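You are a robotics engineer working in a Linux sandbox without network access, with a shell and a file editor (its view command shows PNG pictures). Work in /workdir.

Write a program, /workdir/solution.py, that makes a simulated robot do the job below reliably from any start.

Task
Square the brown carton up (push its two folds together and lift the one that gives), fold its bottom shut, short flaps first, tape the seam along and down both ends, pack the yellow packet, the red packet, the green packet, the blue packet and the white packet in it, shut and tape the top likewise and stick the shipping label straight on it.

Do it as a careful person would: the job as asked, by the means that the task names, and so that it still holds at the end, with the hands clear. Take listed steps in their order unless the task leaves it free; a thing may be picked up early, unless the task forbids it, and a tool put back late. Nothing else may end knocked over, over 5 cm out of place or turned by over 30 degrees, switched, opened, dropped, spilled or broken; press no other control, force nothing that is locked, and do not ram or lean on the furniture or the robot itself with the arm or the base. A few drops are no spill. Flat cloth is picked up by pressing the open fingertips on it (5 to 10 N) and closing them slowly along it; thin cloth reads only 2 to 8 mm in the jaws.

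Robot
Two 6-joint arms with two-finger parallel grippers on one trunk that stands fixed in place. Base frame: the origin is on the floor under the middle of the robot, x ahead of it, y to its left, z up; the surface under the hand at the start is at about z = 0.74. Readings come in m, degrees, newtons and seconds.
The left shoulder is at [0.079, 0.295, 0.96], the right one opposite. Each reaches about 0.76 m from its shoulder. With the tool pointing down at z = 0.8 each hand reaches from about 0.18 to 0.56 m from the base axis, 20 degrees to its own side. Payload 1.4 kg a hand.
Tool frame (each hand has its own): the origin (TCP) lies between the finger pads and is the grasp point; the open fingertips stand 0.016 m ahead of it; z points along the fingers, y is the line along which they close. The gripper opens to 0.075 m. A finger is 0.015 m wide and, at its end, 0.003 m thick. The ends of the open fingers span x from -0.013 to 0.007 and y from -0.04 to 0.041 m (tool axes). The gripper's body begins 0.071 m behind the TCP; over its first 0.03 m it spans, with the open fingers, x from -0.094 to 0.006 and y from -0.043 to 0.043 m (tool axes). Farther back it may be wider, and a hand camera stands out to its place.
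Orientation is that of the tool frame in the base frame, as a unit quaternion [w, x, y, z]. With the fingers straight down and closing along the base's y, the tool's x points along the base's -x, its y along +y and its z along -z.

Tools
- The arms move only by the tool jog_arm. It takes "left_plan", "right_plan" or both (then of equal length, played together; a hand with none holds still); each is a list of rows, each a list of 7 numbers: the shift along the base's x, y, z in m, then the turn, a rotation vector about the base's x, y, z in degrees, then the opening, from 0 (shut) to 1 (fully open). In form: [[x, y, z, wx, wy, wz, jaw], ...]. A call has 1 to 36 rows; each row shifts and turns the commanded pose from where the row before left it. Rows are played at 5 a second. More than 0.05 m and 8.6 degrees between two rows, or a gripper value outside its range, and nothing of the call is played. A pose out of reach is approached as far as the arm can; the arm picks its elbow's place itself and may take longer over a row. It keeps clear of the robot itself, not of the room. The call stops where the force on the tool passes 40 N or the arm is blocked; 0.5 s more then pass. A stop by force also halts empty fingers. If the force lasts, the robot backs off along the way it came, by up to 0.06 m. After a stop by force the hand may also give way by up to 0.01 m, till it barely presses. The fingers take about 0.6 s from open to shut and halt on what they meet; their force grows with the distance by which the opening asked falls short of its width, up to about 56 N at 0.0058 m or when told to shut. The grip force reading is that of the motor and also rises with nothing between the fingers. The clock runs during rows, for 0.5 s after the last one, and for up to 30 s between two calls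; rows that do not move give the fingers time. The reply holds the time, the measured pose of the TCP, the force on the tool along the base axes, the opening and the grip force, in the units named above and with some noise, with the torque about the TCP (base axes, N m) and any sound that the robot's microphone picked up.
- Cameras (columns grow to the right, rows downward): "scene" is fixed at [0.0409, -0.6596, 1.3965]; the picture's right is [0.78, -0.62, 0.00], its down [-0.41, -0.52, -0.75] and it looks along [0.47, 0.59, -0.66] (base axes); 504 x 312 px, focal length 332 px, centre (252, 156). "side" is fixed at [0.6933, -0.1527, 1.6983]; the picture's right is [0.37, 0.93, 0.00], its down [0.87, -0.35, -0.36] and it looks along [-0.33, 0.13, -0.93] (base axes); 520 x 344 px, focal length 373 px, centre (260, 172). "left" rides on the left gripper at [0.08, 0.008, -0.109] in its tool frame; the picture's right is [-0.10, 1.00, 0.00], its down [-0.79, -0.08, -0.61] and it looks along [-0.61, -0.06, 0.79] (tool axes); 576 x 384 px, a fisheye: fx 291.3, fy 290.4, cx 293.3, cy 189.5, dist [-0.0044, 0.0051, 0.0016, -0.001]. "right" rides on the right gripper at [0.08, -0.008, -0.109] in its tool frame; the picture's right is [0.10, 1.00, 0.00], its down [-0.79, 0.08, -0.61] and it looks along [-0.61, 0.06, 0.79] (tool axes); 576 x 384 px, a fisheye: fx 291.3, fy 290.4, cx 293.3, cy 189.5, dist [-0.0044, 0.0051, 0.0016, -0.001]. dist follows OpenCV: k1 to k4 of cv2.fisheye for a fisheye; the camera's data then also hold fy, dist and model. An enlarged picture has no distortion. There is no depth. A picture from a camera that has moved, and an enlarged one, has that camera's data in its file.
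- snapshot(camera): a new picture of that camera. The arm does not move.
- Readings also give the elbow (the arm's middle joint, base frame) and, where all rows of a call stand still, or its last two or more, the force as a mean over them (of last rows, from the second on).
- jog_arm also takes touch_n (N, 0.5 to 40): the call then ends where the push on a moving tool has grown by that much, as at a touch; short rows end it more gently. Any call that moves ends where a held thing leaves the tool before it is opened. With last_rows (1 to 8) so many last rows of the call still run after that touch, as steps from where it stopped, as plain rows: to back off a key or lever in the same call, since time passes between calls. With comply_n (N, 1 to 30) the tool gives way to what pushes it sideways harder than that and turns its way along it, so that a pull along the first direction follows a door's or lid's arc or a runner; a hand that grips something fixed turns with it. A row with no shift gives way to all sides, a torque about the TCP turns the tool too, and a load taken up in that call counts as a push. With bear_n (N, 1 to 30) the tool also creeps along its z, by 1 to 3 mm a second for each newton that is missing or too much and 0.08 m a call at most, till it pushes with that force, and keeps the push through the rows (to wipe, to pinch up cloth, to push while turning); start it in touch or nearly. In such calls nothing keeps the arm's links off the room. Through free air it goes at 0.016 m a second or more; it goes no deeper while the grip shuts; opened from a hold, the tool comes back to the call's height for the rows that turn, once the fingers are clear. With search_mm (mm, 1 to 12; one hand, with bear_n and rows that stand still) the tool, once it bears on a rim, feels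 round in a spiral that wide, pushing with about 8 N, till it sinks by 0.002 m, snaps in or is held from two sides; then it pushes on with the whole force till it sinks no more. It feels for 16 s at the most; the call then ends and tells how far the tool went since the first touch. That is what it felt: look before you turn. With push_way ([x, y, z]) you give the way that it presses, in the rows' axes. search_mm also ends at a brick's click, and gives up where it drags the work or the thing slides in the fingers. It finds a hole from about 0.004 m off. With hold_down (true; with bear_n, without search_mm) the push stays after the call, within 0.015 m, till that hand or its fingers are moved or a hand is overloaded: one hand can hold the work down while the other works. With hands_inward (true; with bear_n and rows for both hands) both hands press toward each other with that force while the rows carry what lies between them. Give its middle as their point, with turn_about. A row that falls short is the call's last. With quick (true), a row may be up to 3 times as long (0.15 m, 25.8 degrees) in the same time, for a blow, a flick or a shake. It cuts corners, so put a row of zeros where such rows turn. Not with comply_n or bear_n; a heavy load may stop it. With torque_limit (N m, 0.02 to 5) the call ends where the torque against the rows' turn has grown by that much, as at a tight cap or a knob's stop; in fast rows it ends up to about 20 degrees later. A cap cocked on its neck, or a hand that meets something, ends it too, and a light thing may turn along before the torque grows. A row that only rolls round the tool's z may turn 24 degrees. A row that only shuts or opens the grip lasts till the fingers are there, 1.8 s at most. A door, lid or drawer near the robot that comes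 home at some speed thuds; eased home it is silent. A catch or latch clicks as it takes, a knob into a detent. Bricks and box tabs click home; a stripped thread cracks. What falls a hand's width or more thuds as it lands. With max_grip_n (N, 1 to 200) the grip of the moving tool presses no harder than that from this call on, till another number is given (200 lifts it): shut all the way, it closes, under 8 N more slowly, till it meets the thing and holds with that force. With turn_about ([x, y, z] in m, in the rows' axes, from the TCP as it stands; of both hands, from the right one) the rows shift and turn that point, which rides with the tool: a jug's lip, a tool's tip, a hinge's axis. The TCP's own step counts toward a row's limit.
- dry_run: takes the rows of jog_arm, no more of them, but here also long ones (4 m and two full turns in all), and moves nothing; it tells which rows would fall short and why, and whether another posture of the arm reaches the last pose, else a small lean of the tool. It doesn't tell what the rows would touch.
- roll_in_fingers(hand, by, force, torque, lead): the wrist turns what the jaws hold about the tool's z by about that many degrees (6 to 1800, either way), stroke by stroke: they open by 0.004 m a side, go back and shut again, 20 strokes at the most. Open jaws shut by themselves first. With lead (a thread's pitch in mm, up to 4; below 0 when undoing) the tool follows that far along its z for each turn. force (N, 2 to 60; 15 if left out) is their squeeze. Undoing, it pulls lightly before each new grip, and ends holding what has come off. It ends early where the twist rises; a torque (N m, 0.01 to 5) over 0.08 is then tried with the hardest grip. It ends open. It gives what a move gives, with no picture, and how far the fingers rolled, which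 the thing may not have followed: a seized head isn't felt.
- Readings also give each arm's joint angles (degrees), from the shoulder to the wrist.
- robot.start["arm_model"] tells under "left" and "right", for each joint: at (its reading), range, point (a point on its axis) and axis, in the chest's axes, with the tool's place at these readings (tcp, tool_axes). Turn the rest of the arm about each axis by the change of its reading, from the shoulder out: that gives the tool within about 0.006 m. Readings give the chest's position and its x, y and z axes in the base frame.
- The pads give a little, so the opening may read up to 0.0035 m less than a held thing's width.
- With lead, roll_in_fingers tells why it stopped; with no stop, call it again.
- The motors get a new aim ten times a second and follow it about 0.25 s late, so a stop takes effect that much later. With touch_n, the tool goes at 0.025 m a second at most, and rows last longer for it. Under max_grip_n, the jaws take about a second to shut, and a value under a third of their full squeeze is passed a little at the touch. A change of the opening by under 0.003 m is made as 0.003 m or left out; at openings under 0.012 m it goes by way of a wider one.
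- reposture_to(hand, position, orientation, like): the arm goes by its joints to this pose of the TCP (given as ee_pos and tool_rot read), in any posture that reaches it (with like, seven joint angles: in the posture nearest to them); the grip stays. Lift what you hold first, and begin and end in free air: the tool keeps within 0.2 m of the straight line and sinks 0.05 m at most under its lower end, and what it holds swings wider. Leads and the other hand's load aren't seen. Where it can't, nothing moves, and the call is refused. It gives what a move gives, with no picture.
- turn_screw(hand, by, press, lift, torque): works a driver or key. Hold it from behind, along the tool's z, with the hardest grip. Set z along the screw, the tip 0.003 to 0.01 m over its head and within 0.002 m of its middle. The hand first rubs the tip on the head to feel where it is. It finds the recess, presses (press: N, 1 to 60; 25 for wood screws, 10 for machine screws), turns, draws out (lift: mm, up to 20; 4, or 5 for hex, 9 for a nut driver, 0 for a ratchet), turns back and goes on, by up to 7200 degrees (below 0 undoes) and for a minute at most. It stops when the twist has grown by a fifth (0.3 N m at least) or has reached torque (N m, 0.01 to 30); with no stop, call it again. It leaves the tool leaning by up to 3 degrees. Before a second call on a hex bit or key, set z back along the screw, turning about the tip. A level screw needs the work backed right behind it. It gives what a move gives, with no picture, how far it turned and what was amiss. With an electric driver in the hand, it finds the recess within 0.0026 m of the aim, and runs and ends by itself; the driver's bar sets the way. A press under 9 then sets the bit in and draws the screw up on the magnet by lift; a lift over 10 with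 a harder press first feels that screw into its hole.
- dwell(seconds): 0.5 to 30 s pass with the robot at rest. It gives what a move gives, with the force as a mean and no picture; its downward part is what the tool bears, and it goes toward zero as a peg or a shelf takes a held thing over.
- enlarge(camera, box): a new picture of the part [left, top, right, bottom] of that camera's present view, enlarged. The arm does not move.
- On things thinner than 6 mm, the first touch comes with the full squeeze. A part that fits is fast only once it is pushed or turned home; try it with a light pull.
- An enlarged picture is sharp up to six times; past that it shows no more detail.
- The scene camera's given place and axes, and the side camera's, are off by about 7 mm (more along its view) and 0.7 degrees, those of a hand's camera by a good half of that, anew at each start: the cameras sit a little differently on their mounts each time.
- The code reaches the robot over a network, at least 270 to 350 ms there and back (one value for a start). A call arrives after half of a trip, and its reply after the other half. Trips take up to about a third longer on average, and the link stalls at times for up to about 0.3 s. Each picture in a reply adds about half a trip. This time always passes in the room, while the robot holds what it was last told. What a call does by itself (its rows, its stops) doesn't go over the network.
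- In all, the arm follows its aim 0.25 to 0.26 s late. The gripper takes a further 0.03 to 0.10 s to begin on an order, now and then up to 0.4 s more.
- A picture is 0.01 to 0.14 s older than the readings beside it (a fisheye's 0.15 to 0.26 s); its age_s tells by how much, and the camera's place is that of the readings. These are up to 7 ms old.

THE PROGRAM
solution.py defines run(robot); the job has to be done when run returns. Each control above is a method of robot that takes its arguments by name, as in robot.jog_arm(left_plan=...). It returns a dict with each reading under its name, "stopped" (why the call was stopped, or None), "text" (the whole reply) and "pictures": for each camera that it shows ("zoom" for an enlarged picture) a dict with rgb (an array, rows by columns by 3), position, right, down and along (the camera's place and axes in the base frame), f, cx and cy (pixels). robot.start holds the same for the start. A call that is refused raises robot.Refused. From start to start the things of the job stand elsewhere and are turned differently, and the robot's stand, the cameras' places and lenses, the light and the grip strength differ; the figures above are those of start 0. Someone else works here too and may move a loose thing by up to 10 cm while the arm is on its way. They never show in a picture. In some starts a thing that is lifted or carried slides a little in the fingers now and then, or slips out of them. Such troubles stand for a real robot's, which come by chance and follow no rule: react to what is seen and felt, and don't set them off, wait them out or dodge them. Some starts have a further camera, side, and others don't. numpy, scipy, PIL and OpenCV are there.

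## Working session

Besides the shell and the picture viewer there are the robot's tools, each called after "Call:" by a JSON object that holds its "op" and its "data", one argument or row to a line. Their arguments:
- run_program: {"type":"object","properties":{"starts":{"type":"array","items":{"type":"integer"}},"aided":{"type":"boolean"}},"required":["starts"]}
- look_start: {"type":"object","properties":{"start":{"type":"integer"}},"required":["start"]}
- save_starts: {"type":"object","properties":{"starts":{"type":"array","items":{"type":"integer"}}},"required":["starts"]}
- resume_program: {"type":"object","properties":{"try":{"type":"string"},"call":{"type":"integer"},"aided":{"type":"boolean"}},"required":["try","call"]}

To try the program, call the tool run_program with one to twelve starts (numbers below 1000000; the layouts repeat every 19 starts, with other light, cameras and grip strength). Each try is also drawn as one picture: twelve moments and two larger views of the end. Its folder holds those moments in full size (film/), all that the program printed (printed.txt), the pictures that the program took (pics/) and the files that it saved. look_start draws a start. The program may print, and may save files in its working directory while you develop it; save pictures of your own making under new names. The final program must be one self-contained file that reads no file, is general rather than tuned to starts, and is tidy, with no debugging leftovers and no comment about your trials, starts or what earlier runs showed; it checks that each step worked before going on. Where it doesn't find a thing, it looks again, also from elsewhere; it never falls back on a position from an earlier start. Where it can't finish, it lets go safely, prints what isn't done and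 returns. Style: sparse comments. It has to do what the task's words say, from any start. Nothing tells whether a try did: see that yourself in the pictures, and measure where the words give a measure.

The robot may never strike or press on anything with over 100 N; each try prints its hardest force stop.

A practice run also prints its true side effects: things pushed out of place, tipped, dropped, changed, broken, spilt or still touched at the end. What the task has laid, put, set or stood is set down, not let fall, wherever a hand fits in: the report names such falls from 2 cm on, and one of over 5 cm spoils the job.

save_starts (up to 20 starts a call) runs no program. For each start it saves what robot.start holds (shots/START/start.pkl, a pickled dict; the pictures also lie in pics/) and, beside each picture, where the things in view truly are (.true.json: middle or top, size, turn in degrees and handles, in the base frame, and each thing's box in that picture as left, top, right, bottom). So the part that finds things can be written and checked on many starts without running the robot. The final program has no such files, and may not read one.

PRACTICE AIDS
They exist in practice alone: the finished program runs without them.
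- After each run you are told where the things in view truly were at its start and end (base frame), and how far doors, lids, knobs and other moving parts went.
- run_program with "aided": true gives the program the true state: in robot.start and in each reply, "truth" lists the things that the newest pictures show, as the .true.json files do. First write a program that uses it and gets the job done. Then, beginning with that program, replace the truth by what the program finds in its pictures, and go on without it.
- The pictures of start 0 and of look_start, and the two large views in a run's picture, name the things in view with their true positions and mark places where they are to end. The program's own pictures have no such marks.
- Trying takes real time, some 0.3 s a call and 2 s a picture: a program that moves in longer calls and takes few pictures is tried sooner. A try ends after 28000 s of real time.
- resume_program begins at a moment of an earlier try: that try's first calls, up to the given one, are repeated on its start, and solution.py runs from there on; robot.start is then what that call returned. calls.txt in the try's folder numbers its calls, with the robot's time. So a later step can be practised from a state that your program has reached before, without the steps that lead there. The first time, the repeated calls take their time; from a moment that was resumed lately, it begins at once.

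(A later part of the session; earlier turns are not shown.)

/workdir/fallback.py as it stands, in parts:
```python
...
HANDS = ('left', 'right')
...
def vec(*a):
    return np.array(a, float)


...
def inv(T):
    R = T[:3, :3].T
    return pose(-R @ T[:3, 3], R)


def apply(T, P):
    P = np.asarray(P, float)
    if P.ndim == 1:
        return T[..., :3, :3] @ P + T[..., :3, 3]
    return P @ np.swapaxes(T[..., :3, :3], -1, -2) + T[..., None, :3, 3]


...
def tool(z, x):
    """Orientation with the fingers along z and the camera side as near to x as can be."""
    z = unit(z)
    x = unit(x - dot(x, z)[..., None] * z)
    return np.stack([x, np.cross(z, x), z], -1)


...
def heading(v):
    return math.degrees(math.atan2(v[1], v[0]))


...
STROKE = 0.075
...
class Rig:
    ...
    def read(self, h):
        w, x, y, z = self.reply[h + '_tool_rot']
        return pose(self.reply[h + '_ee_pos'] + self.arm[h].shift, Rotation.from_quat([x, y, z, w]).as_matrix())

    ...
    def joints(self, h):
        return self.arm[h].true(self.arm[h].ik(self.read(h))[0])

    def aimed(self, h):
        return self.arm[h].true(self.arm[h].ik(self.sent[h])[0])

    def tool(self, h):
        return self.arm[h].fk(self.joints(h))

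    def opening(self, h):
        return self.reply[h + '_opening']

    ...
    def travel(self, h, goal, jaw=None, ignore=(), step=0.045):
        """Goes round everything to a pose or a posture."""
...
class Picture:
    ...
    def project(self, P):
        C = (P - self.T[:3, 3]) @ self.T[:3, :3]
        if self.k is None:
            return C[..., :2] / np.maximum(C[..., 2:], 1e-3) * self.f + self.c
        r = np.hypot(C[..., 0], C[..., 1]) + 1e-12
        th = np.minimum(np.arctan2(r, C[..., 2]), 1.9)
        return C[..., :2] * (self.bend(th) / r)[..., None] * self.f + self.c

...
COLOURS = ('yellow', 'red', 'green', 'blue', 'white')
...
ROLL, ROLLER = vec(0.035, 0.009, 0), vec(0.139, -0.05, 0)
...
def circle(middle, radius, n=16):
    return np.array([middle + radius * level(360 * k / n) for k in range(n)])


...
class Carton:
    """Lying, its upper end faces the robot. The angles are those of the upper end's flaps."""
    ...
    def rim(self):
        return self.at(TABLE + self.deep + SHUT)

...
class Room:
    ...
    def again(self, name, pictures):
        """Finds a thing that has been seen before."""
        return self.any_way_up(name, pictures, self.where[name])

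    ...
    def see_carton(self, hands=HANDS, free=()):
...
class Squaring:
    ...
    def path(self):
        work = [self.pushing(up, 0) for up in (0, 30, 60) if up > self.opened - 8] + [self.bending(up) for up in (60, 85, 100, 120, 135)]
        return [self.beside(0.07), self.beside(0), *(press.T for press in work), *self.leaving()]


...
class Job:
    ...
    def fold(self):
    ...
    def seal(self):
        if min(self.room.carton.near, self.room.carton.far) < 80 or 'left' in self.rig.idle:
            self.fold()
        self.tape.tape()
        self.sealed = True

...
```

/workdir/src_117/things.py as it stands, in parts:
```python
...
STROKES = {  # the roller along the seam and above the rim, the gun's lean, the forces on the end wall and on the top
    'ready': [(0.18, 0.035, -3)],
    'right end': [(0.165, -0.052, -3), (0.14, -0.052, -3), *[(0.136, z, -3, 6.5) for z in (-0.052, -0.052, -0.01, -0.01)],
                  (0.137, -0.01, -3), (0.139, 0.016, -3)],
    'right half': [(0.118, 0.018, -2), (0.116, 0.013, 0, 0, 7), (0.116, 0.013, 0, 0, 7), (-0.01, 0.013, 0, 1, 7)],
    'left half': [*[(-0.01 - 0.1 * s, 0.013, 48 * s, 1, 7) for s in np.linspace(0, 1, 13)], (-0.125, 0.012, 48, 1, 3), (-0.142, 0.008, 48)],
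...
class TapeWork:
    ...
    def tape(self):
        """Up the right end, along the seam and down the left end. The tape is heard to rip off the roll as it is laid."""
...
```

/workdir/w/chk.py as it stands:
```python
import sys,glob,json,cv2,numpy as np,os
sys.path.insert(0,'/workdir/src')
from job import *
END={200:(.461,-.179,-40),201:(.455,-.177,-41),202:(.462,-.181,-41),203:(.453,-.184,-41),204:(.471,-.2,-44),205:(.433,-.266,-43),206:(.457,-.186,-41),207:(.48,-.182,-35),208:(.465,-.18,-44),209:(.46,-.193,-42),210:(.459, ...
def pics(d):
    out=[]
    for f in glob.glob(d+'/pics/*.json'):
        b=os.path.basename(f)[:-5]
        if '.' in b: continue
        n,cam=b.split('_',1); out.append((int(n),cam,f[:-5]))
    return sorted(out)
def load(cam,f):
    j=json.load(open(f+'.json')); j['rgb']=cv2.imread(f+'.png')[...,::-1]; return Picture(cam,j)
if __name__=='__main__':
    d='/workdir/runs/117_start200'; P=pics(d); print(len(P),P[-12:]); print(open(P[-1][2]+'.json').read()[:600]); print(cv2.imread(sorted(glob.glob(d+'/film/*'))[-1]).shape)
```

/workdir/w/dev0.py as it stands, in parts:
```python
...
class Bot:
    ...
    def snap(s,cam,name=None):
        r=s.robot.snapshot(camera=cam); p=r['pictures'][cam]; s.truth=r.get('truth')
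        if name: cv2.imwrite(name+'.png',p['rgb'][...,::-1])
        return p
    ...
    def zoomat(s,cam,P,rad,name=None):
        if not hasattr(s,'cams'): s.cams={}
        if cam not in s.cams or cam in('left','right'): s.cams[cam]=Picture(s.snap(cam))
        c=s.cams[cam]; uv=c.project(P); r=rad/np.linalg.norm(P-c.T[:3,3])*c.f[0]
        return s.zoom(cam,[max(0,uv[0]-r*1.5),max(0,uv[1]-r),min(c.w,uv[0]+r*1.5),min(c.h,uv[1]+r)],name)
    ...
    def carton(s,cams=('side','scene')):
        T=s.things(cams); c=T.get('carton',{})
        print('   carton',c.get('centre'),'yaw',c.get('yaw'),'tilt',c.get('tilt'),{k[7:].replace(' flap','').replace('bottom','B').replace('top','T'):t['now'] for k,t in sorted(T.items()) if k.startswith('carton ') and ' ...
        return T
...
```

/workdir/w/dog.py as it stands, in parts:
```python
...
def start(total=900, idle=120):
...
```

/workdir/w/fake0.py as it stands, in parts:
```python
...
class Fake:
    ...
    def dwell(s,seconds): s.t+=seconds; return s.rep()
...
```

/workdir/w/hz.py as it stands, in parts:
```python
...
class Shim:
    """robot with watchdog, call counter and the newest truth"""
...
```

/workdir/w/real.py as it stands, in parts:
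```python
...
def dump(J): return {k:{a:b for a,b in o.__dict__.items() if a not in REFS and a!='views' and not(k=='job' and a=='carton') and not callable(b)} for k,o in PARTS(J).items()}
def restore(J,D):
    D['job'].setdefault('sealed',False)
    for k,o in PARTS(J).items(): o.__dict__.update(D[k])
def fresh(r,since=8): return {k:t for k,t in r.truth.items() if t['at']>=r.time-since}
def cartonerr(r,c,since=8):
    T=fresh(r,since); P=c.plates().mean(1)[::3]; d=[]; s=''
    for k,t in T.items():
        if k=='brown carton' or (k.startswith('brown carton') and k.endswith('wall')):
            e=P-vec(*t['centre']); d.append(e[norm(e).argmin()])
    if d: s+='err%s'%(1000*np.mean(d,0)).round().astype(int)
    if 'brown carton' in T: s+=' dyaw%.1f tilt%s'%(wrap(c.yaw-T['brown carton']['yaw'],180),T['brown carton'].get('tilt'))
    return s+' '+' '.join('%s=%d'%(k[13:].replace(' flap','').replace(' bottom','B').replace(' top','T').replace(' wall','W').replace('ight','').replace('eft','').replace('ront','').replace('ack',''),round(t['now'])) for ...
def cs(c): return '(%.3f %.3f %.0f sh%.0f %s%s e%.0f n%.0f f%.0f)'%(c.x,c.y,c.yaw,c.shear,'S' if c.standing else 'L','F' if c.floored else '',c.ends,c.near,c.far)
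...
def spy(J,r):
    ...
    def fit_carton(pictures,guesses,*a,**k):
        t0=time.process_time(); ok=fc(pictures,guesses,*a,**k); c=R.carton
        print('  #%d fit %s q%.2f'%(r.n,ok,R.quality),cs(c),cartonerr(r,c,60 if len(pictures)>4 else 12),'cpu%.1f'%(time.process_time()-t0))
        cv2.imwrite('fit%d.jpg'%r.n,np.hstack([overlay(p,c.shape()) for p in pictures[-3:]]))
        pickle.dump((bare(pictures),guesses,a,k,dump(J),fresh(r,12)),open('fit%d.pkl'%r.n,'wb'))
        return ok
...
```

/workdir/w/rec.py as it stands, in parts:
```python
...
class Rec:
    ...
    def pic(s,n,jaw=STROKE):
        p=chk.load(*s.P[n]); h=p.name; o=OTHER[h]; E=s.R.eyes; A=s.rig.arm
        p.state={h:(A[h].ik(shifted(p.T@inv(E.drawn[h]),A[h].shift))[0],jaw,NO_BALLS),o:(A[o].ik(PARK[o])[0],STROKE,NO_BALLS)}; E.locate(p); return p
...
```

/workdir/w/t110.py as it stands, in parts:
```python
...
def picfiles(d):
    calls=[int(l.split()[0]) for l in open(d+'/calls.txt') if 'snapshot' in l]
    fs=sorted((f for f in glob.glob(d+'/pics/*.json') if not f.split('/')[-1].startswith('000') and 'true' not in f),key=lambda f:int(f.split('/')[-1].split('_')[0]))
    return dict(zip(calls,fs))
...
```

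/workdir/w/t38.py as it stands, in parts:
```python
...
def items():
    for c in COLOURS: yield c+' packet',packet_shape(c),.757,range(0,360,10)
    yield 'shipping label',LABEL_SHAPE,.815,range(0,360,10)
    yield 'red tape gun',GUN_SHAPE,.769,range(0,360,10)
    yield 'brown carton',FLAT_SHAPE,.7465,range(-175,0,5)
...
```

```bash
cd /workdir; sed -n 170,339p solution.py; sed -n 677,809p solution.py
```

```text
# ---------------------------------------------------------------- kinematics

UPPER, FORE, RISE, WRIST = 0.264, 0.245, 0.06, 0.074
TCP_FROM_WRIST = vec(0.044, 0, 0.1664)
STIFFNESS = vec(1.8, 4, 4, 0.33, 0.19, 0.2)
SAG = vec(0, 0.9, 0, 1.8, 4, 0)
PLAY = vec(0, 0, 0, 0.18, 0, 0)
STROKE = 0.075
FINGERTIP = vec(0, 0, 0.016)
DOWN = tool(-Z, -X)
SHELF = Box(pose((0, 0, 0.465)), (0.33, 0.876, 0.8))

HULL_BALLS = np.array([
    [0, 0, 0.008, 0.008], [-0.008, 0, -0.01, 0.016], [-0.02, 0, -0.035, 0.03],
    [-0.02, 0.025, -0.07, 0.03], [-0.02, -0.025, -0.07, 0.03], [-0.07, 0.025, -0.07, 0.028],
    [-0.07, -0.025, -0.07, 0.028], [-0.044, 0, -0.11, 0.033], [-0.044, 0, -0.145, 0.036],
    [0.02, 0, -0.12, 0.01], [0.05, 0, -0.12, 0.01], [0.085, 0, -0.12, 0.017]])
FINGER_BALLS = np.array([[x, r, z, r] for z, r, xs in (
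    (0.013, 0.0025, (0.004, -0.005)), (0.002, 0.0035, (0.003, -0.015)), (-0.011, 0.0045, (0.002, -0.012, -0.027)),
    (-0.026, 0.007, (-0.001, -0.02, -0.039)), (-0.043, 0.0095, (-0.003, -0.03, -0.057)),
    (-0.061, 0.011, (-0.005, -0.032, -0.058, -0.083))) for x in xs])
PLATE_BALLS = np.array([[x, y, -0.08, 0.012] for x in (-0.005, -0.044, -0.083) for y in (-0.032, 0, 0.032)])
LEANS = np.array([np.eye(3)] + [rot(axis, a) for a in (2, 4, 6, 9, 12, 15, 19, 24, 30, 37, 45, 55)
                                for axis in grid(*[(-1, 0, 1)] * 3) if axis.any()])


def hand_balls(opening):
    finger = FINGER_BALLS + (0, opening / 2, 0, 0)
    return np.vstack([finger, finger * (1, -1, 1, 1), PLATE_BALLS, HULL_BALLS[7:]])


def carried(T, balls):
    p = apply(T, balls[:, :3])
    return np.concatenate([p, np.broadcast_to(balls[:, 3:], p.shape[:-1] + (1,))], -1)


def gap(A, B):
    d = norm(A[..., :, None, :3] - B[..., None, :, :3])
    return (d - A[..., :, None, 3] - B[..., None, :, 3]).min((-1, -2))


def box_gap(balls, boxes):
    out = np.ones(balls.shape[:-2])
    for box in boxes:
        out = np.minimum(out, (box.distance(balls[..., :3]) - balls[..., 3]).min(-1))
    return out


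class Arm:
    """One arm; poses and joint sets may be stacked."""
    USED = [0, 1, 3, 4, 5, 6]

    def __init__(self, side, model, chest):
        self.s = SIDE[side]
        self.lo, self.hi = np.array(model['range'])[self.USED].T
        self.base = np.array(model['point'][0]) * (1, 1, 0) + chest
        self.offset, self.shift = np.zeros(6), np.zeros(3)
        self.zeroed = self.ik(pose((0.33, -0.2 * self.s, 0.9), DOWN))[0]

    def frames(self, q):
        """Tool pose, a point on each joint and each joint's axis."""
        a = np.radians(np.asarray(q, float))[..., None]
        s, turn = self.s, self.s * a[..., 0, :]
        out, side = X * np.cos(turn) + Y * np.sin(turn), Y * np.cos(turn) - X * np.sin(turn)

        def ahead(pitch):
            return out * np.cos(pitch) - Z * np.sin(pitch)

        p1 = a[..., 1, :] - np.pi / 2
        p2 = p1 + a[..., 2, :]
        p3 = p2 + a[..., 3, :]
        shoulder = self.base + 0.02 * out
        elbow = shoulder + UPPER * ahead(p1)
        knuckle = elbow + FORE * ahead(p2) + RISE * ahead(p2 - np.pi / 2)
        wrist = knuckle + WRIST * ahead(p3)
        x0 = ahead(p3 + np.pi / 2)
        z = ahead(p3) * np.sin(a[..., 4, :]) + s * side * np.cos(a[..., 4, :])
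        x = x0 * np.cos(a[..., 5, :]) + s * np.cross(z, x0) * np.sin(a[..., 5, :])
        T = np.zeros(out.shape[:-1] + (4, 4))
        T[..., :3, :3] = np.stack([x, np.cross(z, x), z], -1)
        T[..., :3, 3] = wrist + T[..., :3, :3] @ TCP_FROM_WRIST
        T[..., 3, 3] = 1
        pts = np.stack([self.base + 0 * out, shoulder, elbow, knuckle, wrist, wrist], -2)
        return T, pts, np.stack([s * Z + 0 * out, side, side, side, s * x0, s * z], -2)

    def fk(self, q):
        return self.frames(q)[0]

    def ik(self, T):
        """Joint angles for T, and the degrees left to the nearest limit (below 0: out of reach)."""
        T = np.asarray(T)
        x, z = T[..., :3, 0], T[..., :3, 2]
        w = T[..., :3, 3] - T[..., :3, :3] @ TCP_FROM_WRIST - self.base
        turn = np.arctan2(w[..., 1], w[..., 0])
        out = X * np.cos(turn)[..., None] + Y * np.sin(turn)[..., None]
        pitch = np.arctan2(-z[..., 2], dot(z, out))
        x0 = -out * np.sin(pitch)[..., None] - Z * np.cos(pitch)[..., None]
        r = dot(w, out) - 0.02 - WRIST * np.cos(pitch)
        h = w[..., 2] + WRIST * np.sin(pitch)
        fore, kink = math.hypot(FORE, RISE), math.atan2(RISE, FORE)
        c, unshifted = (((r + out @ d) ** 2 + (h + d[2]) ** 2 - UPPER ** 2 - fore ** 2) / (2 * UPPER * fore) for d in (0 * Z, self.shift))
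        bend = np.arccos(np.clip(c, -1, 1))
        j2 = np.arctan2(r, h) - np.arctan2(fore * np.sin(bend), UPPER + fore * np.cos(bend))
        j3 = bend + kink
        q = np.degrees(np.stack([
            self.s * turn, j2, j3, wrap(pitch - j2 - j3 + np.pi / 2, 2 * np.pi),
            np.arccos(np.clip(self.s * dot(z, np.cross(Z, out)), -1, 1)),
            self.s * np.arctan2(dot(np.cross(x0, x), z), dot(x0, x))], -1))
        return q, np.minimum(self.margin(q), (0.98 - np.maximum(c, unshifted)) * 150)

    def margin(self, q):
        return np.minimum(q - self.offset - self.lo, self.hi + self.offset - q).min(-1)

    def trunk_gap(self, q, hand=HULL_BALLS):
        """Clearance from the room that the robot, going by its motors, keeps free round its pole and shelf."""
        B = self.balls(q - self.error(q), np.vstack([hand, PLATE_BALLS + (0, 0, 0, 0.004)]))[..., 4:, :] - (*self.shift, 0)
        pole = np.hypot(B[..., 0], B[..., 1]) - 0.025
        return (np.minimum(pole, SHELF.distance(B[..., :3])) - B[..., 3]).min(-1)

    def reach(self, T):
        """Like ik, but what meets the trunk is out of reach."""
        q, margin = self.ik(T)
        room = self.trunk_gap(q)
        return q, np.where(room < 0, np.minimum(margin, 1000 * room), margin)

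    def nearest(self, T, point=FINGERTIP, keep=5):
        """T, leaned about a point of the tool as little as it takes to be in reach."""
        if self.reach(T)[1] >= keep:
            return T
        C = np.tile(T, (len(LEANS), 1, 1))
        C[:, :3, :3] = T[:3, :3] @ LEANS
        C[:, :3, 3] = apply(T, point) - C[:, :3, :3] @ point
        margin = self.reach(C)[1]
        first = np.argmax(margin >= min(keep, margin.max()))
        ring = slice(0, 1) if first == 0 else slice(first, first + 26 - (first - 1) % 26)
        return C[ring][margin[ring].argmax()]

    def give(self, q, point, force):
        """How far (degrees) the command has to lead q to exert this force at this point."""
        _, pts, axes = self.frames(q)
        lever = np.asarray(point)[..., None, :] - pts
        return dot(np.cross(axes, lever), np.asarray(force)[..., None, :]) / STIFFNESS

    def error(self, q):
        """How far (degrees) the joints stand from what their motors read: zero offset, sag and play."""
        lever = self.give(q, apply(self.fk(q), vec(-0.04, 0, -0.1)), -Z) * STIFFNESS
        return self.offset + SAG * lever + PLAY * np.tanh(lever / 0.005)

    def cancelling(self, offset):
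        """The shift of the base that makes up for these offsets in the middle of the work space."""
        return (self.fk(self.zeroed) - self.fk(self.zeroed + offset))[:3, 3]

    def true(self, read):
        return read + self.error(read)

    def motor(self, q, lead=0):
        return np.clip(q - self.error(q) + lead, self.lo + 0.7, self.hi - 0.7)

    def balls(self, q, hand=HULL_BALLS):
        """Spheres (x, y, z, radius) that cover the arm; the hand's come last."""
        T, p, axes = self.frames(q)
        housing = p[..., 4, :] - 0.06 * self.s * axes[..., 4, :]
        parts = []
        for a, b, radius, n in ((p[..., 1, :], p[..., 2, :], 0.042, 6), (p[..., 2, :], p[..., 3, :], 0.04, 7),
                                (housing, p[..., 4, :], 0.037, 2)):
            line = a[..., None, :] + np.linspace(0, 1, n)[:, None] * (b - a)[..., None, :]
            parts.append(np.concatenate([line, np.full(line.shape[:-1] + (1,), radius)], -1))
        return np.concatenate(parts + [carried(T, hand)], -2)


class Eyes:
    """Takes pictures with the hand cameras and gives them the places from which they were truly taken."""

    def __init__(self, rig):
        self.rig = rig
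        self.drawn = {h: inv(rig.read(h)) @ Picture(h, rig.reply['pictures'][h]).T for h in HANDS}
        self.mount = dict(self.drawn)
        self.grey = {h: None for h in HANDS}
        self.bare = {h: Picture(h, rig.reply['pictures'][h]) for h in HANDS}
        for h, picture in self.bare.items():
            picture.state = {h: (rig.arm[h].zeroed, STROKE, NO_BALLS)}
            self.locate(picture)
            picture.T = pose()

    def take(self, h, hide_loads=True):
        rig = self.rig
        for _ in range(4):
            rig.call('dwell', seconds=0.5)
            picture, read = Picture(h, rig.call('snapshot', camera=h)['pictures'][h]), {k: rig.read(k) for k in HANDS}
            read[h] = shifted(picture.T @ inv(self.drawn[h]), rig.arm[h].shift)
            if angle(read[h], rig.read(h)) < 0.25 and norm((read[h] - rig.read(h))[:3, 3]) < 0.001:
                break
        picture.state = {k: (rig.arm[k].ik(read[k])[0], rig.opening(k), rig.load[k].balls if hide_loads else NO_BALLS) for k in HANDS}
        self.locate(picture)
        return picture

    def locate(self, picture):
        groups, n = [], len(FINGER_BALLS)
        for h, (q, opening, load) in picture.state.items():
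            arm, own = self.rig.arm[h], picture.name == h
            if own:
                picture.T = arm.fk(arm.true(q)) @ self.mount[h]
            B = arm.balls(arm.true(q), np.vstack([hand_balls(opening), load])) + (0, 0, 0, 0.003 if own else 0.008)
            hand = B[15 + 2 * n:]
            groups += [B[k:k + 2] for k in range(14)] + [B[15:15 + n], B[15 + n:15 + 2 * n], hand[:10], hand[9:11]]
            groups += [hand[k:k + 1] for k in range(15, len(hand))] + ([] if own else [hand[10:15]])
        picture.hide(groups)
        picture.grey = self.grey[picture.name]

    def calibrate(self, pictures):
        """Finds the joints' offsets, the cameras' mounts and the table's grey from views of the table."""
        x = self.adjust(pictures, np.zeros(30), tracks(pictures, TABLE + 0.022, 0.1, 0.003, 0.045))
        self.adjust(pictures, x, [t for top, doubt in KNOWN_TOPS for t in tracks(pictures, TABLE + top, doubt, 0.00125, 0.01)])
        require(all(self.agreeing[[p.name == h for p in pictures]].sum() > 150 for h in HANDS), 'the views do not agree')
        table = np.pad(grid(np.arange(0.3, 0.6, 0.01), np.arange(-0.55, 0.15, 0.01)), ((0, 0), (0, 1))) + Z * TABLE
        for h in HANDS:
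            seen = np.vstack([p.sample(cv2.blur(p.rgb, (5, 5)), p.project(table))[p.shows(table)] for p in pictures if p.name == h]) + 4.0
            seen = seen[np.abs(np.log(seen.mean(1) / np.median(seen))) < 0.45]
            warmth = seen[:, 0] / seen[:, 2]
            self.grey[h] = np.median(seen[np.abs(warmth / np.percentile(warmth, 20) - 1) < 0.06], 0)
        for p in pictures:
            self.locate(p)

    def adjust(self, pictures, x, found):
        """Bundle adjustment over the offsets and the mounts (x, in units of their spread)."""
        arms = self.rig.arm
        view, point, bearing = map(np.array, zip(*[(k, n, b) for n, (_, _, seen) in enumerate(found) for k, b in seen]))
        start, doubt = np.array([t[0] for t in found]), np.array([t[1] for t in found])
        joints = [arms[p.name].true(p.state[p.name][0]) - arms[p.name].offset for p in pictures]

        def model(x):
            return {h: (v[:6], arms[h].cancelling(v[:6]) + v[6:9] + BASE_BIAS, self.drawn[h] @ pose(v[9:12], rotv(v[12:])))
                    for h, v in zip(HANDS, x.reshape(2, -1) * SPREADS)}

        def cameras(x):
            M = model(x)
            return np.array([shifted(arms[p.name].fk(q + M[p.name][0]), M[p.name][1] - arms[p.name].shift) @ M[p.name][2]
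                             for p, q in zip(pictures, joints)])

        points = start.copy()
        for turn in range(18):
            T = cameras(x)
            if turn % 6 == 0:
                moved = [cameras(x + 0.01 * e) for e in np.eye(len(x))]
                slope = np.stack([np.c_[(M - T)[:, :3, 3], logr(M[:, :3, :3] @ T[:, :3, :3].transpose(0, 2, 1))]
                                  for M in moved], -1) / 0.01
            d = points[point] - T[view, :3, 3]
            u, ray = unit(d), np.einsum('nij,nj->ni', T[view, :3, :3], bearing)
            miss, slack = (u - ray) * 300, max(1, 20 * 0.7 ** turn)
            weight = 0.7 / np.sqrt(1 + (norm(miss) / slack) ** 2)[:, None]
            Jp = (np.eye(3) - u[:, :, None] * u[:, None]) * (300 * weight / norm(d)[:, None])[..., None]
            Jr = np.cross(ray[:, None], -np.eye(3)) * 300 * weight[..., None]
            Jx, e = np.concatenate([-Jp, Jr], 2) @ slope[view], miss * weight
            held = 10 + Z * (1 / (doubt ** 2 + ((points - start)[:, 2] / slack) ** 2))[:, None]
            V, W, g = held[:, None] * np.eye(3), np.zeros((len(points), 3, len(x))), (points - start) * held
            np.add.at(V, point, Jp.transpose(0, 2, 1) @ Jp)
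            np.add.at(W, point, Jp.transpose(0, 2, 1) @ Jx)
            np.add.at(g, point, np.einsum('nij,ni->nj', Jp, e))
            V, J = np.linalg.inv(V), Jx.reshape(-1, len(x))
            VW = V @ W
            H = J.T @ J - W.reshape(-1, len(x)).T @ VW.reshape(-1, len(x)) + 9 * np.eye(len(x))
            dx = -np.linalg.solve(H, J.T @ e.ravel() - np.einsum('nik,ni->k', VW, g) + 9 * x)
            x = x + dx
            points -= np.einsum('nij,nj->ni', V, g) + VW @ dx
        for h, (offset, shift, self.mount[h]) in model(x).items():
            self.rig.correct(h, offset, shift)
        for p in pictures:
            self.locate(p)
        self.agreeing = np.bincount(view, norm(miss) < 2, len(pictures))
        return x


def tracks(pictures, z, doubt, res, reach):
    """Patches at height z that show in several pictures, as (place, doubt of its height, [(picture, bearing)])."""
    corner, shape = vec(0.1, -0.72, z), (4 * int(0.18 / res), 4 * int(0.28 / res))
    half, search = 11, round(reach / res)
    flats, usable = zip(*[p.from_above(p.rgb, corner, shape, res) for p in pictures])
    flats = [cv2.GaussianBlur(f, (0, 0), 0.8) for f in flats]
    usable = np.array([cv2.erode(m, np.ones((2 * half + 1,) * 2), borderValue=0) for m in usable])
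    cells = corner + np.pad(grid(np.arange(0, shape[0], 4), np.arange(0, shape[1], 4)) * res, ((0, 0), (0, 1)))
    sharp = np.array([cv2.resize(np.float32((p.T[2, 3] - z) / norm(cells - p.T[:3, 3]) ** 2).reshape(shape[0] // 4, -1),
                                 shape[::-1]) for p in pictures]) * usable
    best, found = sharp.argmax(0), []
    for k, flat in enumerate(flats):
        strength = cv2.cornerMinEigenVal(flat[..., 2], 9) * ((best == k) & (sharp[k] > 1.5))
        peaks = np.argwhere((strength == cv2.dilate(strength, np.ones((11, 11)))) & (strength > 4e-5))
        for r, c in peaks[np.argsort(-strength[tuple(peaks.T)])][:60]:
            patch, place, seen = flat[r - half:r + half + 1, c - half:c + half + 1], corner + vec(r, c, 0) * res, []
            if min(r, c, shape[0] - 1 - r, shape[1] - 1 - c) < half + search:
                continue
            for j in np.flatnonzero(sharp[:, r, c] > 0.9):
                n = half + search
                fit = cv2.matchTemplate(flats[j][r - n:r + n + 1, c - n:c + n + 1], patch, cv2.TM_CCOEFF_NORMED)
                a, b = np.unravel_index(fit.argmax(), fit.shape)
                if fit[a, b] > 0.8 and 0 < min(a, b) and max(a, b) < 2 * search and usable[j, r + a - search, c + b - search]:
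                    fine = [(v[0] - v[2]) / (2 * (v[0] + v[2]) - 4 * v[1] - 1e-9) for v in (fit[a - 1:a + 2, b], fit[a, b - 1:b + 2])]
                    at = place + vec(a - search + fine[0], b - search + fine[1], 0) * res
                    seen.append((j, unit((at - pictures[j].T[:3, 3]) @ pictures[j].T[:3, :3])))
            if len(seen) >= max(3, 0.45 * np.sum(sharp[:, r, c] > 0.9)):
                found.append((place, doubt, seen))
    return found
```

```bash
cd /workdir/w; grep -n -A6 "^LOOKING_POSTURES" ../solution.py; ls ../shots | tr '\n' ' '; python3 - <<'E'
from t110 import *
import chk
d='/workdir/runs/117_start205'
F=picfiles(d); print({k:f.split('/')[-1][:-5] for k,f in F.items() if 380<k<460})
for n,c,f in chk.pics(d):
    if 0<n<126: print(n,c[0],np.round(json.load(open(f+'.json'))['position'],3),end=' | ')
E
sed -n '/def fold_sides/,/^    def flip/p' ../solution.py | head -70; grep -n "^ROLL\|^HUB\|^GUN_" -A2 ../solution.py | head -40
```

```text
607:LOOKING_POSTURES = np.array([
608-    [-21, -33, 160, 18, 48, 64], [-17, 35, 89, 73, 41, 109], [40, 54, 42, 63, 86, 72], [66, -21, 159, 12, 152, -72],
609-    [68, 0, 145, -15, 139, -103], [56, 27, 93, 73, 121, -103], [24, 30, 66, 78, 69, -104],
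610-    [-18, -28, 110, 69, 74, -91], [-25, 5, 85, 72, 90, 0]], float)
611-SPREADS = vec(0.6, 0.4, 0.4, 3, 2, 3, 0.0012, 0.002, 0.0007, 0.004, 0.004, 0.005, 0.007, 0.007, 0.007)
612-BASE_BIAS = vec(0.0025, 0, 0.001)
613-KNOWN_TOPS = ((0.012, 0.004), (0.034, 0.001), (0.075, 0.002))
0 1 10 100 101 102 103 104 105 106 107 108 109 11 110 111 112 113 114 115 116 117 118 119 12 13 14 15 16 17 18 2 205 207 3 4 5 6 7 8 9 {389: '439_left', 392: '442_right', 401: '452_left', 404: '455_right', 410: '461_left', 416: '468_right', 419: '471_right', 421: '473_right', 424: '476_right', 430: '482_right', 436: '488_right', 438: '490_right', 440: '492_right', 442: '494_right', 450: '503_right', 452: '505_right', 454: '507_right', 456: '509_right'}
5 l [0.178 0.219 1.01 ] | 9 l [0.507 0.309 1.062] | 11 l [0.507 0.309 1.062] | 14 l [0.507 0.309 1.062] | 16 l [0.507 0.309 1.062] | 20 l [ 0.352 -0.103  1.025] | 24 l [0.2   0.249 1.053] | 26 l [0.2   0.249 1.053] | 29 l [0.2   0.249 1.053] | 31 l [0.2   0.249 1.053] | 35 l [0.263 0.118 1.073] | 37 l [0.263 0.118 1.073] | 39 l [0.263 0.118 1.073] | 42 l [0.263 0.118 1.073] | 45 l [0.393 0.038 1.062] | 48 l [0.393 0.038 1.062] | 50 l [0.393 0.038 1.062] | 52 l [0.393 0.038 1.062] | 56 l [0.513 0.198 1.063] | 58 l [0.514 0.198 1.063] | 61 l [0.514 0.198 1.063] | 63 l [0.514 0.198 1.063] | 67 l [0.235 0.465 1.15 ] | 69 l [0.235 0.465 1.15 ] | 72 l [0.235 0.465 1.15 ] | 74 l [0.235 0.465 1.15 ] | 78 l [0.247 0.396 1.12 ] | 80 l [0.247 0.396 1.12 ] | 85 r [ 0.179 -0.22   1.01 ] | 88 r [ 0.179 -0.22   1.01 ] | 90 r [ 0.179 -0.22   1.01 ] | 94 r [ 0.507 -0.31   1.063] | 98 r [0.354 0.103 1.024] | 102 r [ 0.2   -0.249  1.054] | 104 r [ 0.2   -0.249  1.054] | 106 r [ 0.2   -0.249  1.054] | 109 r [ 0.2   -0.249  1.054] | 112 r [ 0.264 -0.117  1.074] | 116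 r [ 0.393 -0.039  1.062] | 119 r [ 0.514 -0.197  1.065] | 123 r [ 0.237 -0.465  1.151] |     def fold_sides(self):
        """Ends with the left hand keeping the flaps shut."""
        rig, room = self.rig, self.room
        if room.carton.far < 20 and room.carton.near < 46:
            self.fold_near()
        else:
            arc = [self.holder(0.075, 0.055 * sin(up) - 0.0865, 0.055 * cos(up), 15, 20) for up in (10, 30, 50, 70)]
            rig.travel('right', shifted(arc[0], Z * 0.04), 0)
            rig.move('right', arc, step=0.012)
        self.press_near()
        room.see_carton(['left'])
        if room.carton.far < 30:
            self.fold_far()
        self.hold_flaps()
        room.see_carton(['right', 'right'])


# ---------------------------------------------------------------- packets

SLOTS = {  # along and across the carton, roll; the pitch of the tool and where it holds the packet
    'yellow': (0.06, 0.031, 12, 20, 0.024), 'red': (0.06, -0.031, -7, 20, 0.024),
    'green': (-0.042, 0.031, 12, -3, -0.024), 'blue': (-0.042, -0.031, -5, -3, -0.024), 'white': (0.005, 0, 0, 2, 0)}


def approach(T):
    return np.stack([T, hover(T, 0.03)], -3)


def packet_grasp(size, flip=0, pitch=0, along=0.0, deep=0.009, side=0, twist=0):
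    return placed(0, 0, 0, flip + twist) @ pose((along, 0, size[2] / 2 - deep), tool(-Z - X * tan(pitch) - Y * tan(side), X))


def packet_load(size, grasp):
    """The packet, and the room that it takes if it slips and swings down."""
    radius = size.min() / 2
    middles = grid(*[np.linspace(radius - s / 2, s / 2 - radius, math.ceil(s / radius) - 1) for s in size])
    swung = [*grasp[:3, 3] - 2 * abs(grasp[0, 3]) * Z, 0.028]
    return Load(carried(inv(grasp), np.vstack([np.pad(middles, ((0, 0), (0, 1)), constant_values=radius), swung])), 0.8, inv(grasp)[:3, 3])


def lowering(size, held, swung=False):
    """The tool's way down to a packet's place. One that has swung is stood on its far edge and tipped down."""
    if not swung or abs(held[0, 3]) < 0.008:
        return np.array([hover(held, d) for d in (0.05, 0.025, 0)])
    side = np.sign(held[0, 3])
    arc = [pose(apply(about(size * (-side / 2, 0, -0.5), -side * Y, up), held[:3, 3]), held[:3, :3]) for up in (70, 55, 40, 25, 10, 0)]
    return np.array([shifted(arc[0], Z * 0.025), *arc])


class PacketWork:
    def __init__(self, rig, room):
        self.rig, self.room = rig, room
        self.held = self.as_taken = None

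    def grasps(self, h, colour, awkward=True):
        """Ways in which this hand can take the packet, the best first: (as it is approached, as it is then held)."""
        size, n = self.room.size[colour], 3 + 2 * awkward
        ways = grid((0, 180), (0, 15, -15, 30, -30, 42, 48, 54)[:n + 3], size[0] * vec(0, 0.25, 0.125)[:2 + awkward],
                    (0.012, 0.009, 0.004), (0, 6, -6, 12, -12)[:n], (0, 12, -12, 21, -21)[:n])
        G = np.array([packet_grasp(size, *way) for way in ways])
        ease = self.rig.ease(h, approach(self.room.where[colour] @ G), floor=TABLE)
        bite = size[2] / 2 - apply(G, FINGERTIP)[:, 2] - size[1] / 2 * np.abs(G[:, 2, 1])
        cost = np.abs(ways) @ (0, 0.08, 100, 0, 0.4, 0.4) - np.minimum(ease, 9) - 700 * np.minimum(bite, 0.022)
        return [(G[k], packet_grasp(size, *ways[k, :4])) for k in np.argsort(cost) if ease[k] > 6.5 - n and bite[k] > 0.007]

    def gripped(self, h, colour):
        return -0.007 < self.rig.opening(h) - self.room.size[colour][1] < 0.018

    def print_in_fingers(self, play=np.eye(4)):
        h, colour, held = self.held
817:ROLL, ROLLER = vec(0.035, 0.009, 0), vec(0.139, -0.05, 0)
818:GUN_BOXES = (((0.035, 0.009, 0), (0.106, 0.106, 0.058)), ((-0.087, -0.017, -0.003), (0.134, 0.024, 0.052)),
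819-             ((0.118, -0.036, 0), (0.07, 0.055, 0.058)))
820-
--
917:GUN_SHAPE = [('handle', [circle(ROLL + Z * 0.027, 0.037)] + block((0.13, 0.02, 0.034), vec(-0.089, -0.017, 0))),
918-             ('roll', prism(circle(ROLL + Z * 0.024, 0.053), 0.048, 1))]
919:HUB_SHAPE = [('handle', [circle(ROLL + Z * 0.027, 0.037, 40)])]
920-LABEL_SHAPE = [('paper', [traced(rectangle(-0.038, 0.038, -0.057, 0.057, 0), 4)]),
921-               ('feeder', [traced(rectangle(-0.056, 0.056, -0.022, 0.079, 0), 4)])]
--
2120:GUN_GRASPS = (TURNING, TAPING, gun_grasp(45, -0.052, -0.004, -X), gun_grasp(30, -0.045, -0.005, X),
2121-              gun_grasp(-17, -0.06, -0.002, X), gun_grasp(-12, -0.055, -0.004, -X))
2122-STROKES = {  # the roller along the seam and above the rim, the gun's lean, the forces on the end wall and on the top
--
2133:GUN_BALLS = np.array([(*p, 0.03) for p in [*circle(ROLL, 0.028, 6), (0.115, -0.03, 0), (0.128, -0.04, 0), (-0.085, -0.017, 0), (-0.13, -0.017, 0)]])
2134-
2135-
```

Call:
{"op": "save_starts", "data": {
  "starts": [205]
}}

```text
shots/205: start.pkl, pics/000_scene.true.json, pics/000_right.true.json, pics/000_left.true.json, pics/000_side.true.json
```

```bash
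cd /workdir/w; cat > r205.py <<'E'
from rec import *
r=Rec(205,[5,16,20,31,42,52,63,74,80,90,94,98,109,112,116,119,123,133]); J=r.J; R=r.R
print({k:(v[:3,3].round(3),round(heading(v[:,0]))) for k,v in R.where.items()},R.edge)
J.tape.home=R.where['gun']
g=Carton(.40,-.18,-41,standing=True,near=90,far=90,ends=90)
P=[r.pic(n) for n in (439,442)]
for c in COLOURS: print(c,R.again(c,[r.pic(n) for n in (439,528,360,322)]),R.where[c][:3,3].round(3))
print(R.fit_carton(P,[g],(),.06),real.cs(R.carton))
print(R.again('gun',[r.pic(476,.055)]),R.where['gun'][:3,3],heading(R.where['gun'][:,0]))
J.tape.rest=R.where['gun']
y = np.clip(apply(R.where['gun'], ROLL)[1] + 0.25, -0.175, -0.15)
J.spot = Carton(np.interp(R.edge, (0.15, 0.31), (0.39, 0.42)), y, -41, standing=True)
del R.hunt
pickle.dump((pickle.load(open('/workdir/shots/205/start.pkl','rb')),real.dump(J)),open('/tmp/s205.pkl','wb'))
c=R.carton
for ns in((373,376),(468,471),(544,547),(667,670),(753,756),(853,856)): print(ns,R.fit_carton([r.pic(n) for n in ns],[c],(),.03),real.cs(R.carton))
E
timeout 300 python3 r205.py; cat > x205.py <<'E'
import sys; sys.path.insert(0,'/workdir/w')
from real import *
import things as th
def setup(robot):
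    r=Shim(robot,1500); first,D=pickle.load(open('/tmp/s205.pkl','rb')); now=r.dwell(seconds=.5)
    r.first=r.start=first; J=Job(r); restore(J,D); rig=J.rig; rig.reply=now
    for h in HANDS: rig.sent[h]=rig.read(h); rig.unsure[h]=True; rig.jaw[h]=min(rig.opening(h),STROKE)
    r.cams=[c for c in('side','scene') if c in first['pictures']]; spy(J,r)
    for h in HANDS: rig.travel(h,rig.joints(h))
    return r,J
def true_gun(r,J,tag):
    p=J.room.eyes.take('left'); im=p.rgb.copy(); G=J.rig.tool('right')@inv(J.tape.grasp)
    for q in (apply(G,ROLLER+Z*.025),apply(G,ROLLER-Z*.025)): cv2.circle(im,tuple(int(v) for v in np.clip(p.project(q),-999,999)),3,(0,255,0),1)
    cv2.imwrite('L_%s.png'%tag,im[...,::-1])
    snap(r,'right','R_'+tag); T=fresh(r,2); C=inv(J.room.carton.rim())
    t=T.get('red tape gun')
    if t: print('         gun',{k:v for k,v in t.items() if k not in('box','at','name','size')},'in believed gun',(1000*apply(inv(G),vec(*t['centre']))).round(1))
    print('         ',cartonerr(r,J.room.carton,2),J.rig.joints('right').round(),(J.rig.aimed('right')-J.rig.joints('right')).round(1))
E
cat > ../solution.py <<'E'
import sys; sys.path.insert(0,'/workdir/w')
from x205 import *
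def run(robot):
    r,J=setup(robot); tp=J.tape; sk=tp.stroke
    rows=STROKES['left half']
    def stroke(name,aside=0):
        if name!='left half': return sk(name,aside)
        true_gun(r,J,'0')
        for k,(a,b) in enumerate(((0,4),(4,7),(7,10),(10,13),(13,15))):
            STROKES['p%d'%k]=rows[a:b]; sk('p%d'%k,aside)
            if k<4: true_gun(r,J,str(k+1))
            if k==3:
                for c in r.cams: zoomat(r,c,apply(J.room.carton.rim(),(-.1,0,.02)),.06,'Z_'+c)
    tp.stroke=stroke
    tk=tp.take
    def take(g):
        w=J.room.check
        def check(h,n):
            v=w(h,n); t=fresh(r,3).get('red tape gun'); print('on table',t,(1000*apply(inv(J.room.where['gun']),vec(*t['centre']))).round(1)); return v
        J.room.check=check; tk(g)
    tp.take=take
    try: J.room.see_carton(); J.fold(); J.seal()
    except Trouble as e: print('TROUBLE',e)
    J.room.see_carton()
E
```

```text
agree [ 45  70  98  48 129  85 109  82  36  64  63  74  64 138  85  86  57  49] {'left': (array([-0.8,  0.1,  0.1, -0.8, -2.2, -0.9]), array([1., 3., 2.]), array([-0.,  0.,  2.])), 'right': (array([-0.1,  0.5, -0. ,  1.4, -2.1,  5.1]), array([ 9., -8.,  1.]), array([-5., -5., -3.]))}
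{'gun': (array([ 0.366, -0.6  ,  0.769]), 17), 'label': (array([0.576, 0.004, 0.815]), -71), 'green': (array([ 0.4  , -0.003,  0.757]), 168), 'blue': (array([0.362, 0.139, 0.757]), -101), 'red': (array([0.25 , 0.092, 0.757]), 23), 'yellow': (array([ 0.26 , -0.024,  0.757]), -31), 'white': (array([ 0.517, -0.176,  0.757]), 84)} 0.164
yellow True [0.251 0.202 0.757]
red True [0.252 0.094 0.757]
green True [0.427 0.077 0.757]
blue True [0.363 0.141 0.757]
white True [ 0.533 -0.01   0.788]
True (0.415 -0.187 -36 sh0 S e90 n90 f90)
True [ 0.3735 -0.6246  0.769 ] 9.249077662899916
(373, 376) True (0.399 -0.174 -39 sh0 S e90 n90 f90)
(468, 471) True (0.397 -0.176 -42 sh0 S e90 n90 f90)
(544, 547) True (0.408 -0.189 -40 sh0 S e90 n90 f90)
(667, 670) True (0.398 -0.172 -43 sh0 S e90 n90 f90)
(753, 756) True (0.407 -0.187 -39 sh0 S e90 n90 f90)
(853, 856) True (0.417 -0.200 -36 sh0 S e90 n90 f90)
```

Call:
{"op": "resume_program", "data": {
  "try": "117_start205",
  "call": 391,
  "aided": true
}}

```text
start 205: the program ran to its end; ended at 1045 s after 150 calls; force stops 0; side effects: none; picture: runs/120_start205/film.png
truly, at the start (base frame, m): brown carton middle [0.329, -0.232, 0.742], turned -90.0 degrees; yellow packet middle [0.262, -0.025, 0.757], turned -30.0 degrees; brown carton inside top [0.284, -0.232, 0.828], turned -90.0 degrees; red packet middle [0.251, 0.091, 0.757], turned 23.0 degrees; green packet middle [0.4, -0.004, 0.757], turned 168.0 degrees; blue packet middle [0.362, 0.136, 0.757], turned -102.0 degrees; white packet middle [0.517, -0.177, 0.757], turned 84.0 degrees; shipping label middle [0.577, 0.002, 0.815], turned -72.0 degrees; brown carton left wall middle [0.328, -0.197, 0.749], turned to 2.0 degrees (shut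 90.0, open 0.0); brown carton left bottom flap middle [0.239, -0.197, 0.749], turned to 0.0 degrees (shut 90.0, open 0.0); brown carton front bottom flap middle [0.235, -0.232, 0.742], turned to 0.0 degrees (shut 90.0, open 0.0); brown carton left top flap middle [0.418, -0.196, 0.749], turned to 0.0 degrees (shut 90.0, open 0.0); brown carton front top flap middle [0.423, -0.231, 0.742], turned to 0.0 degrees (shut 90.0, open 0.0); brown carton back wall middle [0.33, -0.402, 0.752], turned to 178.0 degrees (shut 90.0, open 0.0); brown carton back bottom flap middle [0.236, -0.402, 0.752], turned to 0.0 degrees (shut 90.0, open 0.0); brown carton back top flap middle [0.424, -0.401, 0.752], turned to 0.0 degrees (shut 90.0, open 0.0)
truly, at the end (base frame, m): brown carton middle [0.353, -0.25, 0.876], turned -38.0 degrees; yellow packet middle [0.251, 0.197, 0.757], turned 59.0 degrees; brown carton inside top [0.407, -0.182, 0.921], turned -38.0 degrees; red packet middle [0.251, 0.091, 0.757], turned 23.0 degrees; green packet middle [0.426, 0.074, 0.757], turned -141.0 degrees; blue packet middle [0.362, 0.136, 0.757], turned -102.0 degrees; white packet middle [0.504, 0.148, 0.757], turned 139.0 degrees; shipping label middle [0.577, 0.002, 0.815], turned -72.0 degrees; brown carton left bottom flap middle [0.347, -0.136, 0.923], turned to 90.0 degrees (shut 90.0, open 0.0); brown carton back bottom flap middle [0.439, -0.152, 0.927], turned to 90.2 degrees (shut 90.0, open 0.0); brown carton right bottom flap middle [0.472, -0.232, 0.923], turned to 90.0 degrees (shut 90.0, open 0.0); brown carton front bottom flap middle [0.38, -0.216, 0.927], turned to 90.2 degrees (shut 90.0, open 0.0); brown carton right wall middle [0.505, -0.26, 0.876], turned to 87.7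 degrees (shut 90.0, open 0.0); brown carton left wall middle [0.314, -0.108, 0.876], turned to 87.7 degrees (shut 90.0, open 0.0); brown carton back wall middle [0.466, -0.118, 0.876], turned to 92.3 degrees (shut 90.0, open 0.0); brown carton right top flap middle [0.505, -0.26, 0.787], turned to -0.0 degrees (shut 90.0, open 0.0)
truly, parts that move: brown carton left wall turns from 90 (shut) to 0 (open) degrees: 2 at the start, 2 to 135 on the way, 87.7 at the end; brown carton left bottom flap turns from 90 (shut) to 0 (open) degrees: 0 at the start, 0 to 120.8 on the way, 90 at the end; brown carton front bottom flap turns from 90 (shut) to 0 (open) degrees: 0 at the start, -1 to 90.3 on the way, 90.2 at the end; brown carton left top flap turns from 90 (shut) to 0 (open) degrees: 0 at the start, 0 to 3.7 on the way, 1.1 at the end; brown carton front top flap turns from 90 (shut) to 0 (open) degrees: 0 at the start, -0.2 to 6.1 on the way, 1 at the end; brown carton back wall turns from 90 (shut) to 0 (open) degrees: 178 at the start, 45 to 178 on the way, 92.3 at the end; brown carton back bottom flap turns from 90 (shut) to 0 (open) degrees: 0 at the start, -7.4 to 90.3 on the way, 90.2 at the end; brown carton back top flap turns from 90 (shut) to 0 (open) degrees: 0 at the start, -2.5 to 3.6 on the way, 0.1 at the end
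```

```bash
cd /workdir; cp fallback.py /tmp/keep_fallback.py; cp solution.py /tmp/x1.py; cp fallback.py solution.py; cd runs/120_start205; cat log.txt; python3 - <<'E'
import cv2,numpy as np,glob
ims=[cv2.resize(cv2.imread(f),(480,320),interpolation=cv2.INTER_AREA) for f in ['L_0.png','L_2.png','L_3.png','L_4.png','Z_side.png','Z_scene.png','R_0.png','R_4.png',sorted(glob.glob('fit1??.jpg'))[-1]]]
cv2.imwrite('/tmp/a.jpg',np.vstack([np.hstack(ims[k:k+3]) for k in (0,3,6)]),[1,92])
E
```

```text
  #11 fit True q0.87 (0.415 -0.187 -36 sh0 S e90 n90 f90) err[ 4 -1 -1] dyaw-0.5 tilt90 bB=90 bW=92 fB=90 lB=90 lW=88 rB=90 rW=88 cpu0.1
  #23 fit True q0.88 (0.402 -0.175 -43 sh0 S e90 n90 f90) err[ 5  0 -1] dyaw-0.6 tilt90 bB=90 bW=92 fB=90 lB=90 lW=88 rB=90 rW=88 cpu0.1
  #29 fit True q0.95 (0.404 -0.177 -42 sh0 S e90 n90 f90) err[ 7 -2 -1] dyaw-0.1 tilt90 bB=90 bW=92 fB=90 lB=90 lW=88 rB=90 rW=88 cpu0.1
  #38 fit True q0.74 (0.397 -0.176 -42 sh0 S e90 n90 f90) err[ 1  1 -1] dyaw-0.4 tilt90 bB=90 bW=92 fB=90 fT=2 lB=90 lW=88 rB=90 rW=88 cpu0.1
  #41 see gun True [ 0.374 -0.624] err[5 0 0] dyaw0.1
on table {'name': 'red tape gun', 'centre': [0.369, -0.624, 0.769], 'size': [0.307, 0.125, 0.058], 'yaw': 9.0, 'tilt': 0, 'foot_top_z': [0.74, 0.798], 'handles': [[0.279, -0.655, 0.769]], 'at': 871.4} [-4.5  0.9  0. ]
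   sight droop 0.3 shift [0.4 0.  3.2]
   sight droop 2.7 shift [2.4 0.  3.2]
      roller right end [rip rip] a140 w4 z20 lean-2 side-1 yaw0 F[-8. -3. -8.] tq[ 0.09 -0.15 -0.01] o0.0217
      roller right half [rip, rip, rip, rip] a-9 w3 z13 lean1 side-0 yaw1 F[4. 2. 6.] tq[0.03 0.14 0.06] o0.0217
   sight droop 0.6 shift [1.3 0.  3.2]
         gun {'centre': [0.422, -0.202, 1.083], 'yaw': -83.0, 'tilt': 89, 'foot_top_z': [0.928, 1.238], 'handles': [[0.409, -0.188, 1.176]]} in believed gun [-3.3 -2.9  4.2]
          err[ 1  2 -1] dyaw-0.4 tilt90 bB=90 bW=92 fB=90 lB=90 lW=88 rB=90 [  2. -21. 122.   7.  45. -13.] [ 0.3  0.1  0.   1.8  0.7 -0.2]
      roller p0 [rip, rip] a-45 w4 z12 lean10 side-0 yaw1 F[2. 3. 4.] tq[0.07 0.09 0.07] o0.0217
         gun {'centre': [0.379, -0.159, 1.089], 'yaw': -35.0, 'tilt': 91, 'foot_top_z': [0.926, 1.253], 'handles': [[0.351, -0.138, 1.178]]} in believed gun [-2.9 -3.1  3.1]
          err[ 1  3 -1] bB=90 bW=92 fB=90 lB=90 lW=88 rB=90 rW=88 [ 18. -34. 131.   4.  61. -16.] [ 0.3  0.3 -0.1  2.4  0.8 -0.8]
      roller p1 [rip] a-70 w6 z12 lean23 side-0 yaw2 F[1. 2. 6.] tq[-0.23 -0.    0.03] o0.0217
         gun {'centre': [0.339, -0.121, 1.091], 'yaw': -38.0, 'tilt': 91, 'foot_top_z': [0.924, 1.257], 'handles': [[0.297, -0.087, 1.169]]} in believed gun [-3.6 -1.6  3.1]
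          err[ 0  4 -1] bB=90 bW=92 fB=90 lB=90 lW=88 rB=90 [ 41. -41. 136.   4.  86. -24.] [0.4 0.2 0.1 2.4 0.9 0.7]
      roller p2 [rip] a-94 w6 z12 lean35 side-1 yaw2 F[1. 0. 7.] tq[-0.15 -0.35  0.06] o0.0217
         gun {'centre': [0.298, -0.084, 1.084], 'yaw': -39.0, 'tilt': 91, 'foot_top_z': [0.923, 1.246], 'handles': [[0.245, -0.04, 1.149]]} in believed gun [-2.5 -1.7  2.6]
          err[ 1  3 -1] dyaw-0.4 tilt90 bB=90 bW=92 fB=90 lB=90 lW=88 rB=90 [ 66. -39. 141.  -2. 113. -32.] [-0.2  0.3 -0.   1.6 -0.4  2.2]
      roller p3 [rip] a-114 w4 z12 lean48 side0 yaw1 F[1. 0. 4.] tq[-0.02 -0.64  0.1 ] o0.0217
         gun {'centre': [0.26, -0.05, 1.071], 'yaw': -41.0, 'tilt': 90, 'foot_top_z': [0.923, 1.219], 'handles': [[0.198, 0.004, 1.119]]} in believed gun [-2.  -1.8  2.1]
          err[ 1  3 -1] dyaw-0.4 tilt90 bB=90 bW=92 fB=90 lB=90 lW=88 rB=90 [ 84. -30. 143. -13. 133. -42.] [-0.   0.4  0.  -0.2 -0.6  3.7]
      roller p4 [] a-141 w-0 z6 lean48 side1 yaw1 F[ 4. -2. -5.] tq[-0.11  0.13  0.12] o0.0217
      roller corner [] a-146 w2 z-14 lean48 side1 yaw0 F[0. 0. 1.] tq[-0.09  0.16  0.12] o0.0217
      roller left end [rip, rip] a-124 w2 z-59 lean48 side0 yaw-3 F[-4. -2.  1.] tq[-0.1   0.82  0.01] o0.0217
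   >> 1006s ['heard: snap']
      roller cut [snap] a-171 w7 z-41 lean30 side-1 yaw1 F[ 4. -4. -8.] tq[0.07 0.2  0.06] o0.0217
      roller away [] a102 w-1 z61 lean0 side-0 yaw-1 F[-6. -1. -9.] tq[ 0.07 -0.07 -0.1 ] o0.0217
  #144 fit True q0.89 (0.415 -0.182 -38 sh0 S e90 n90 f90) err[ 6  2 -1] dyaw0.1 tilt90 bB=90 bW=92 fB=90 lB=90 lW=88 rB=90 rW=88 cpu0.2
   seam True 2
  #150 fit True q0.85 (0.414 -0.185 -39 sh0 S e90 n90 f90) err[ 4 -1 -1] dyaw-0.8 tilt90 bB=90 bW=92 fB=90 lB=90 lW=88 rB=90 rW=88 cpu0.1
```

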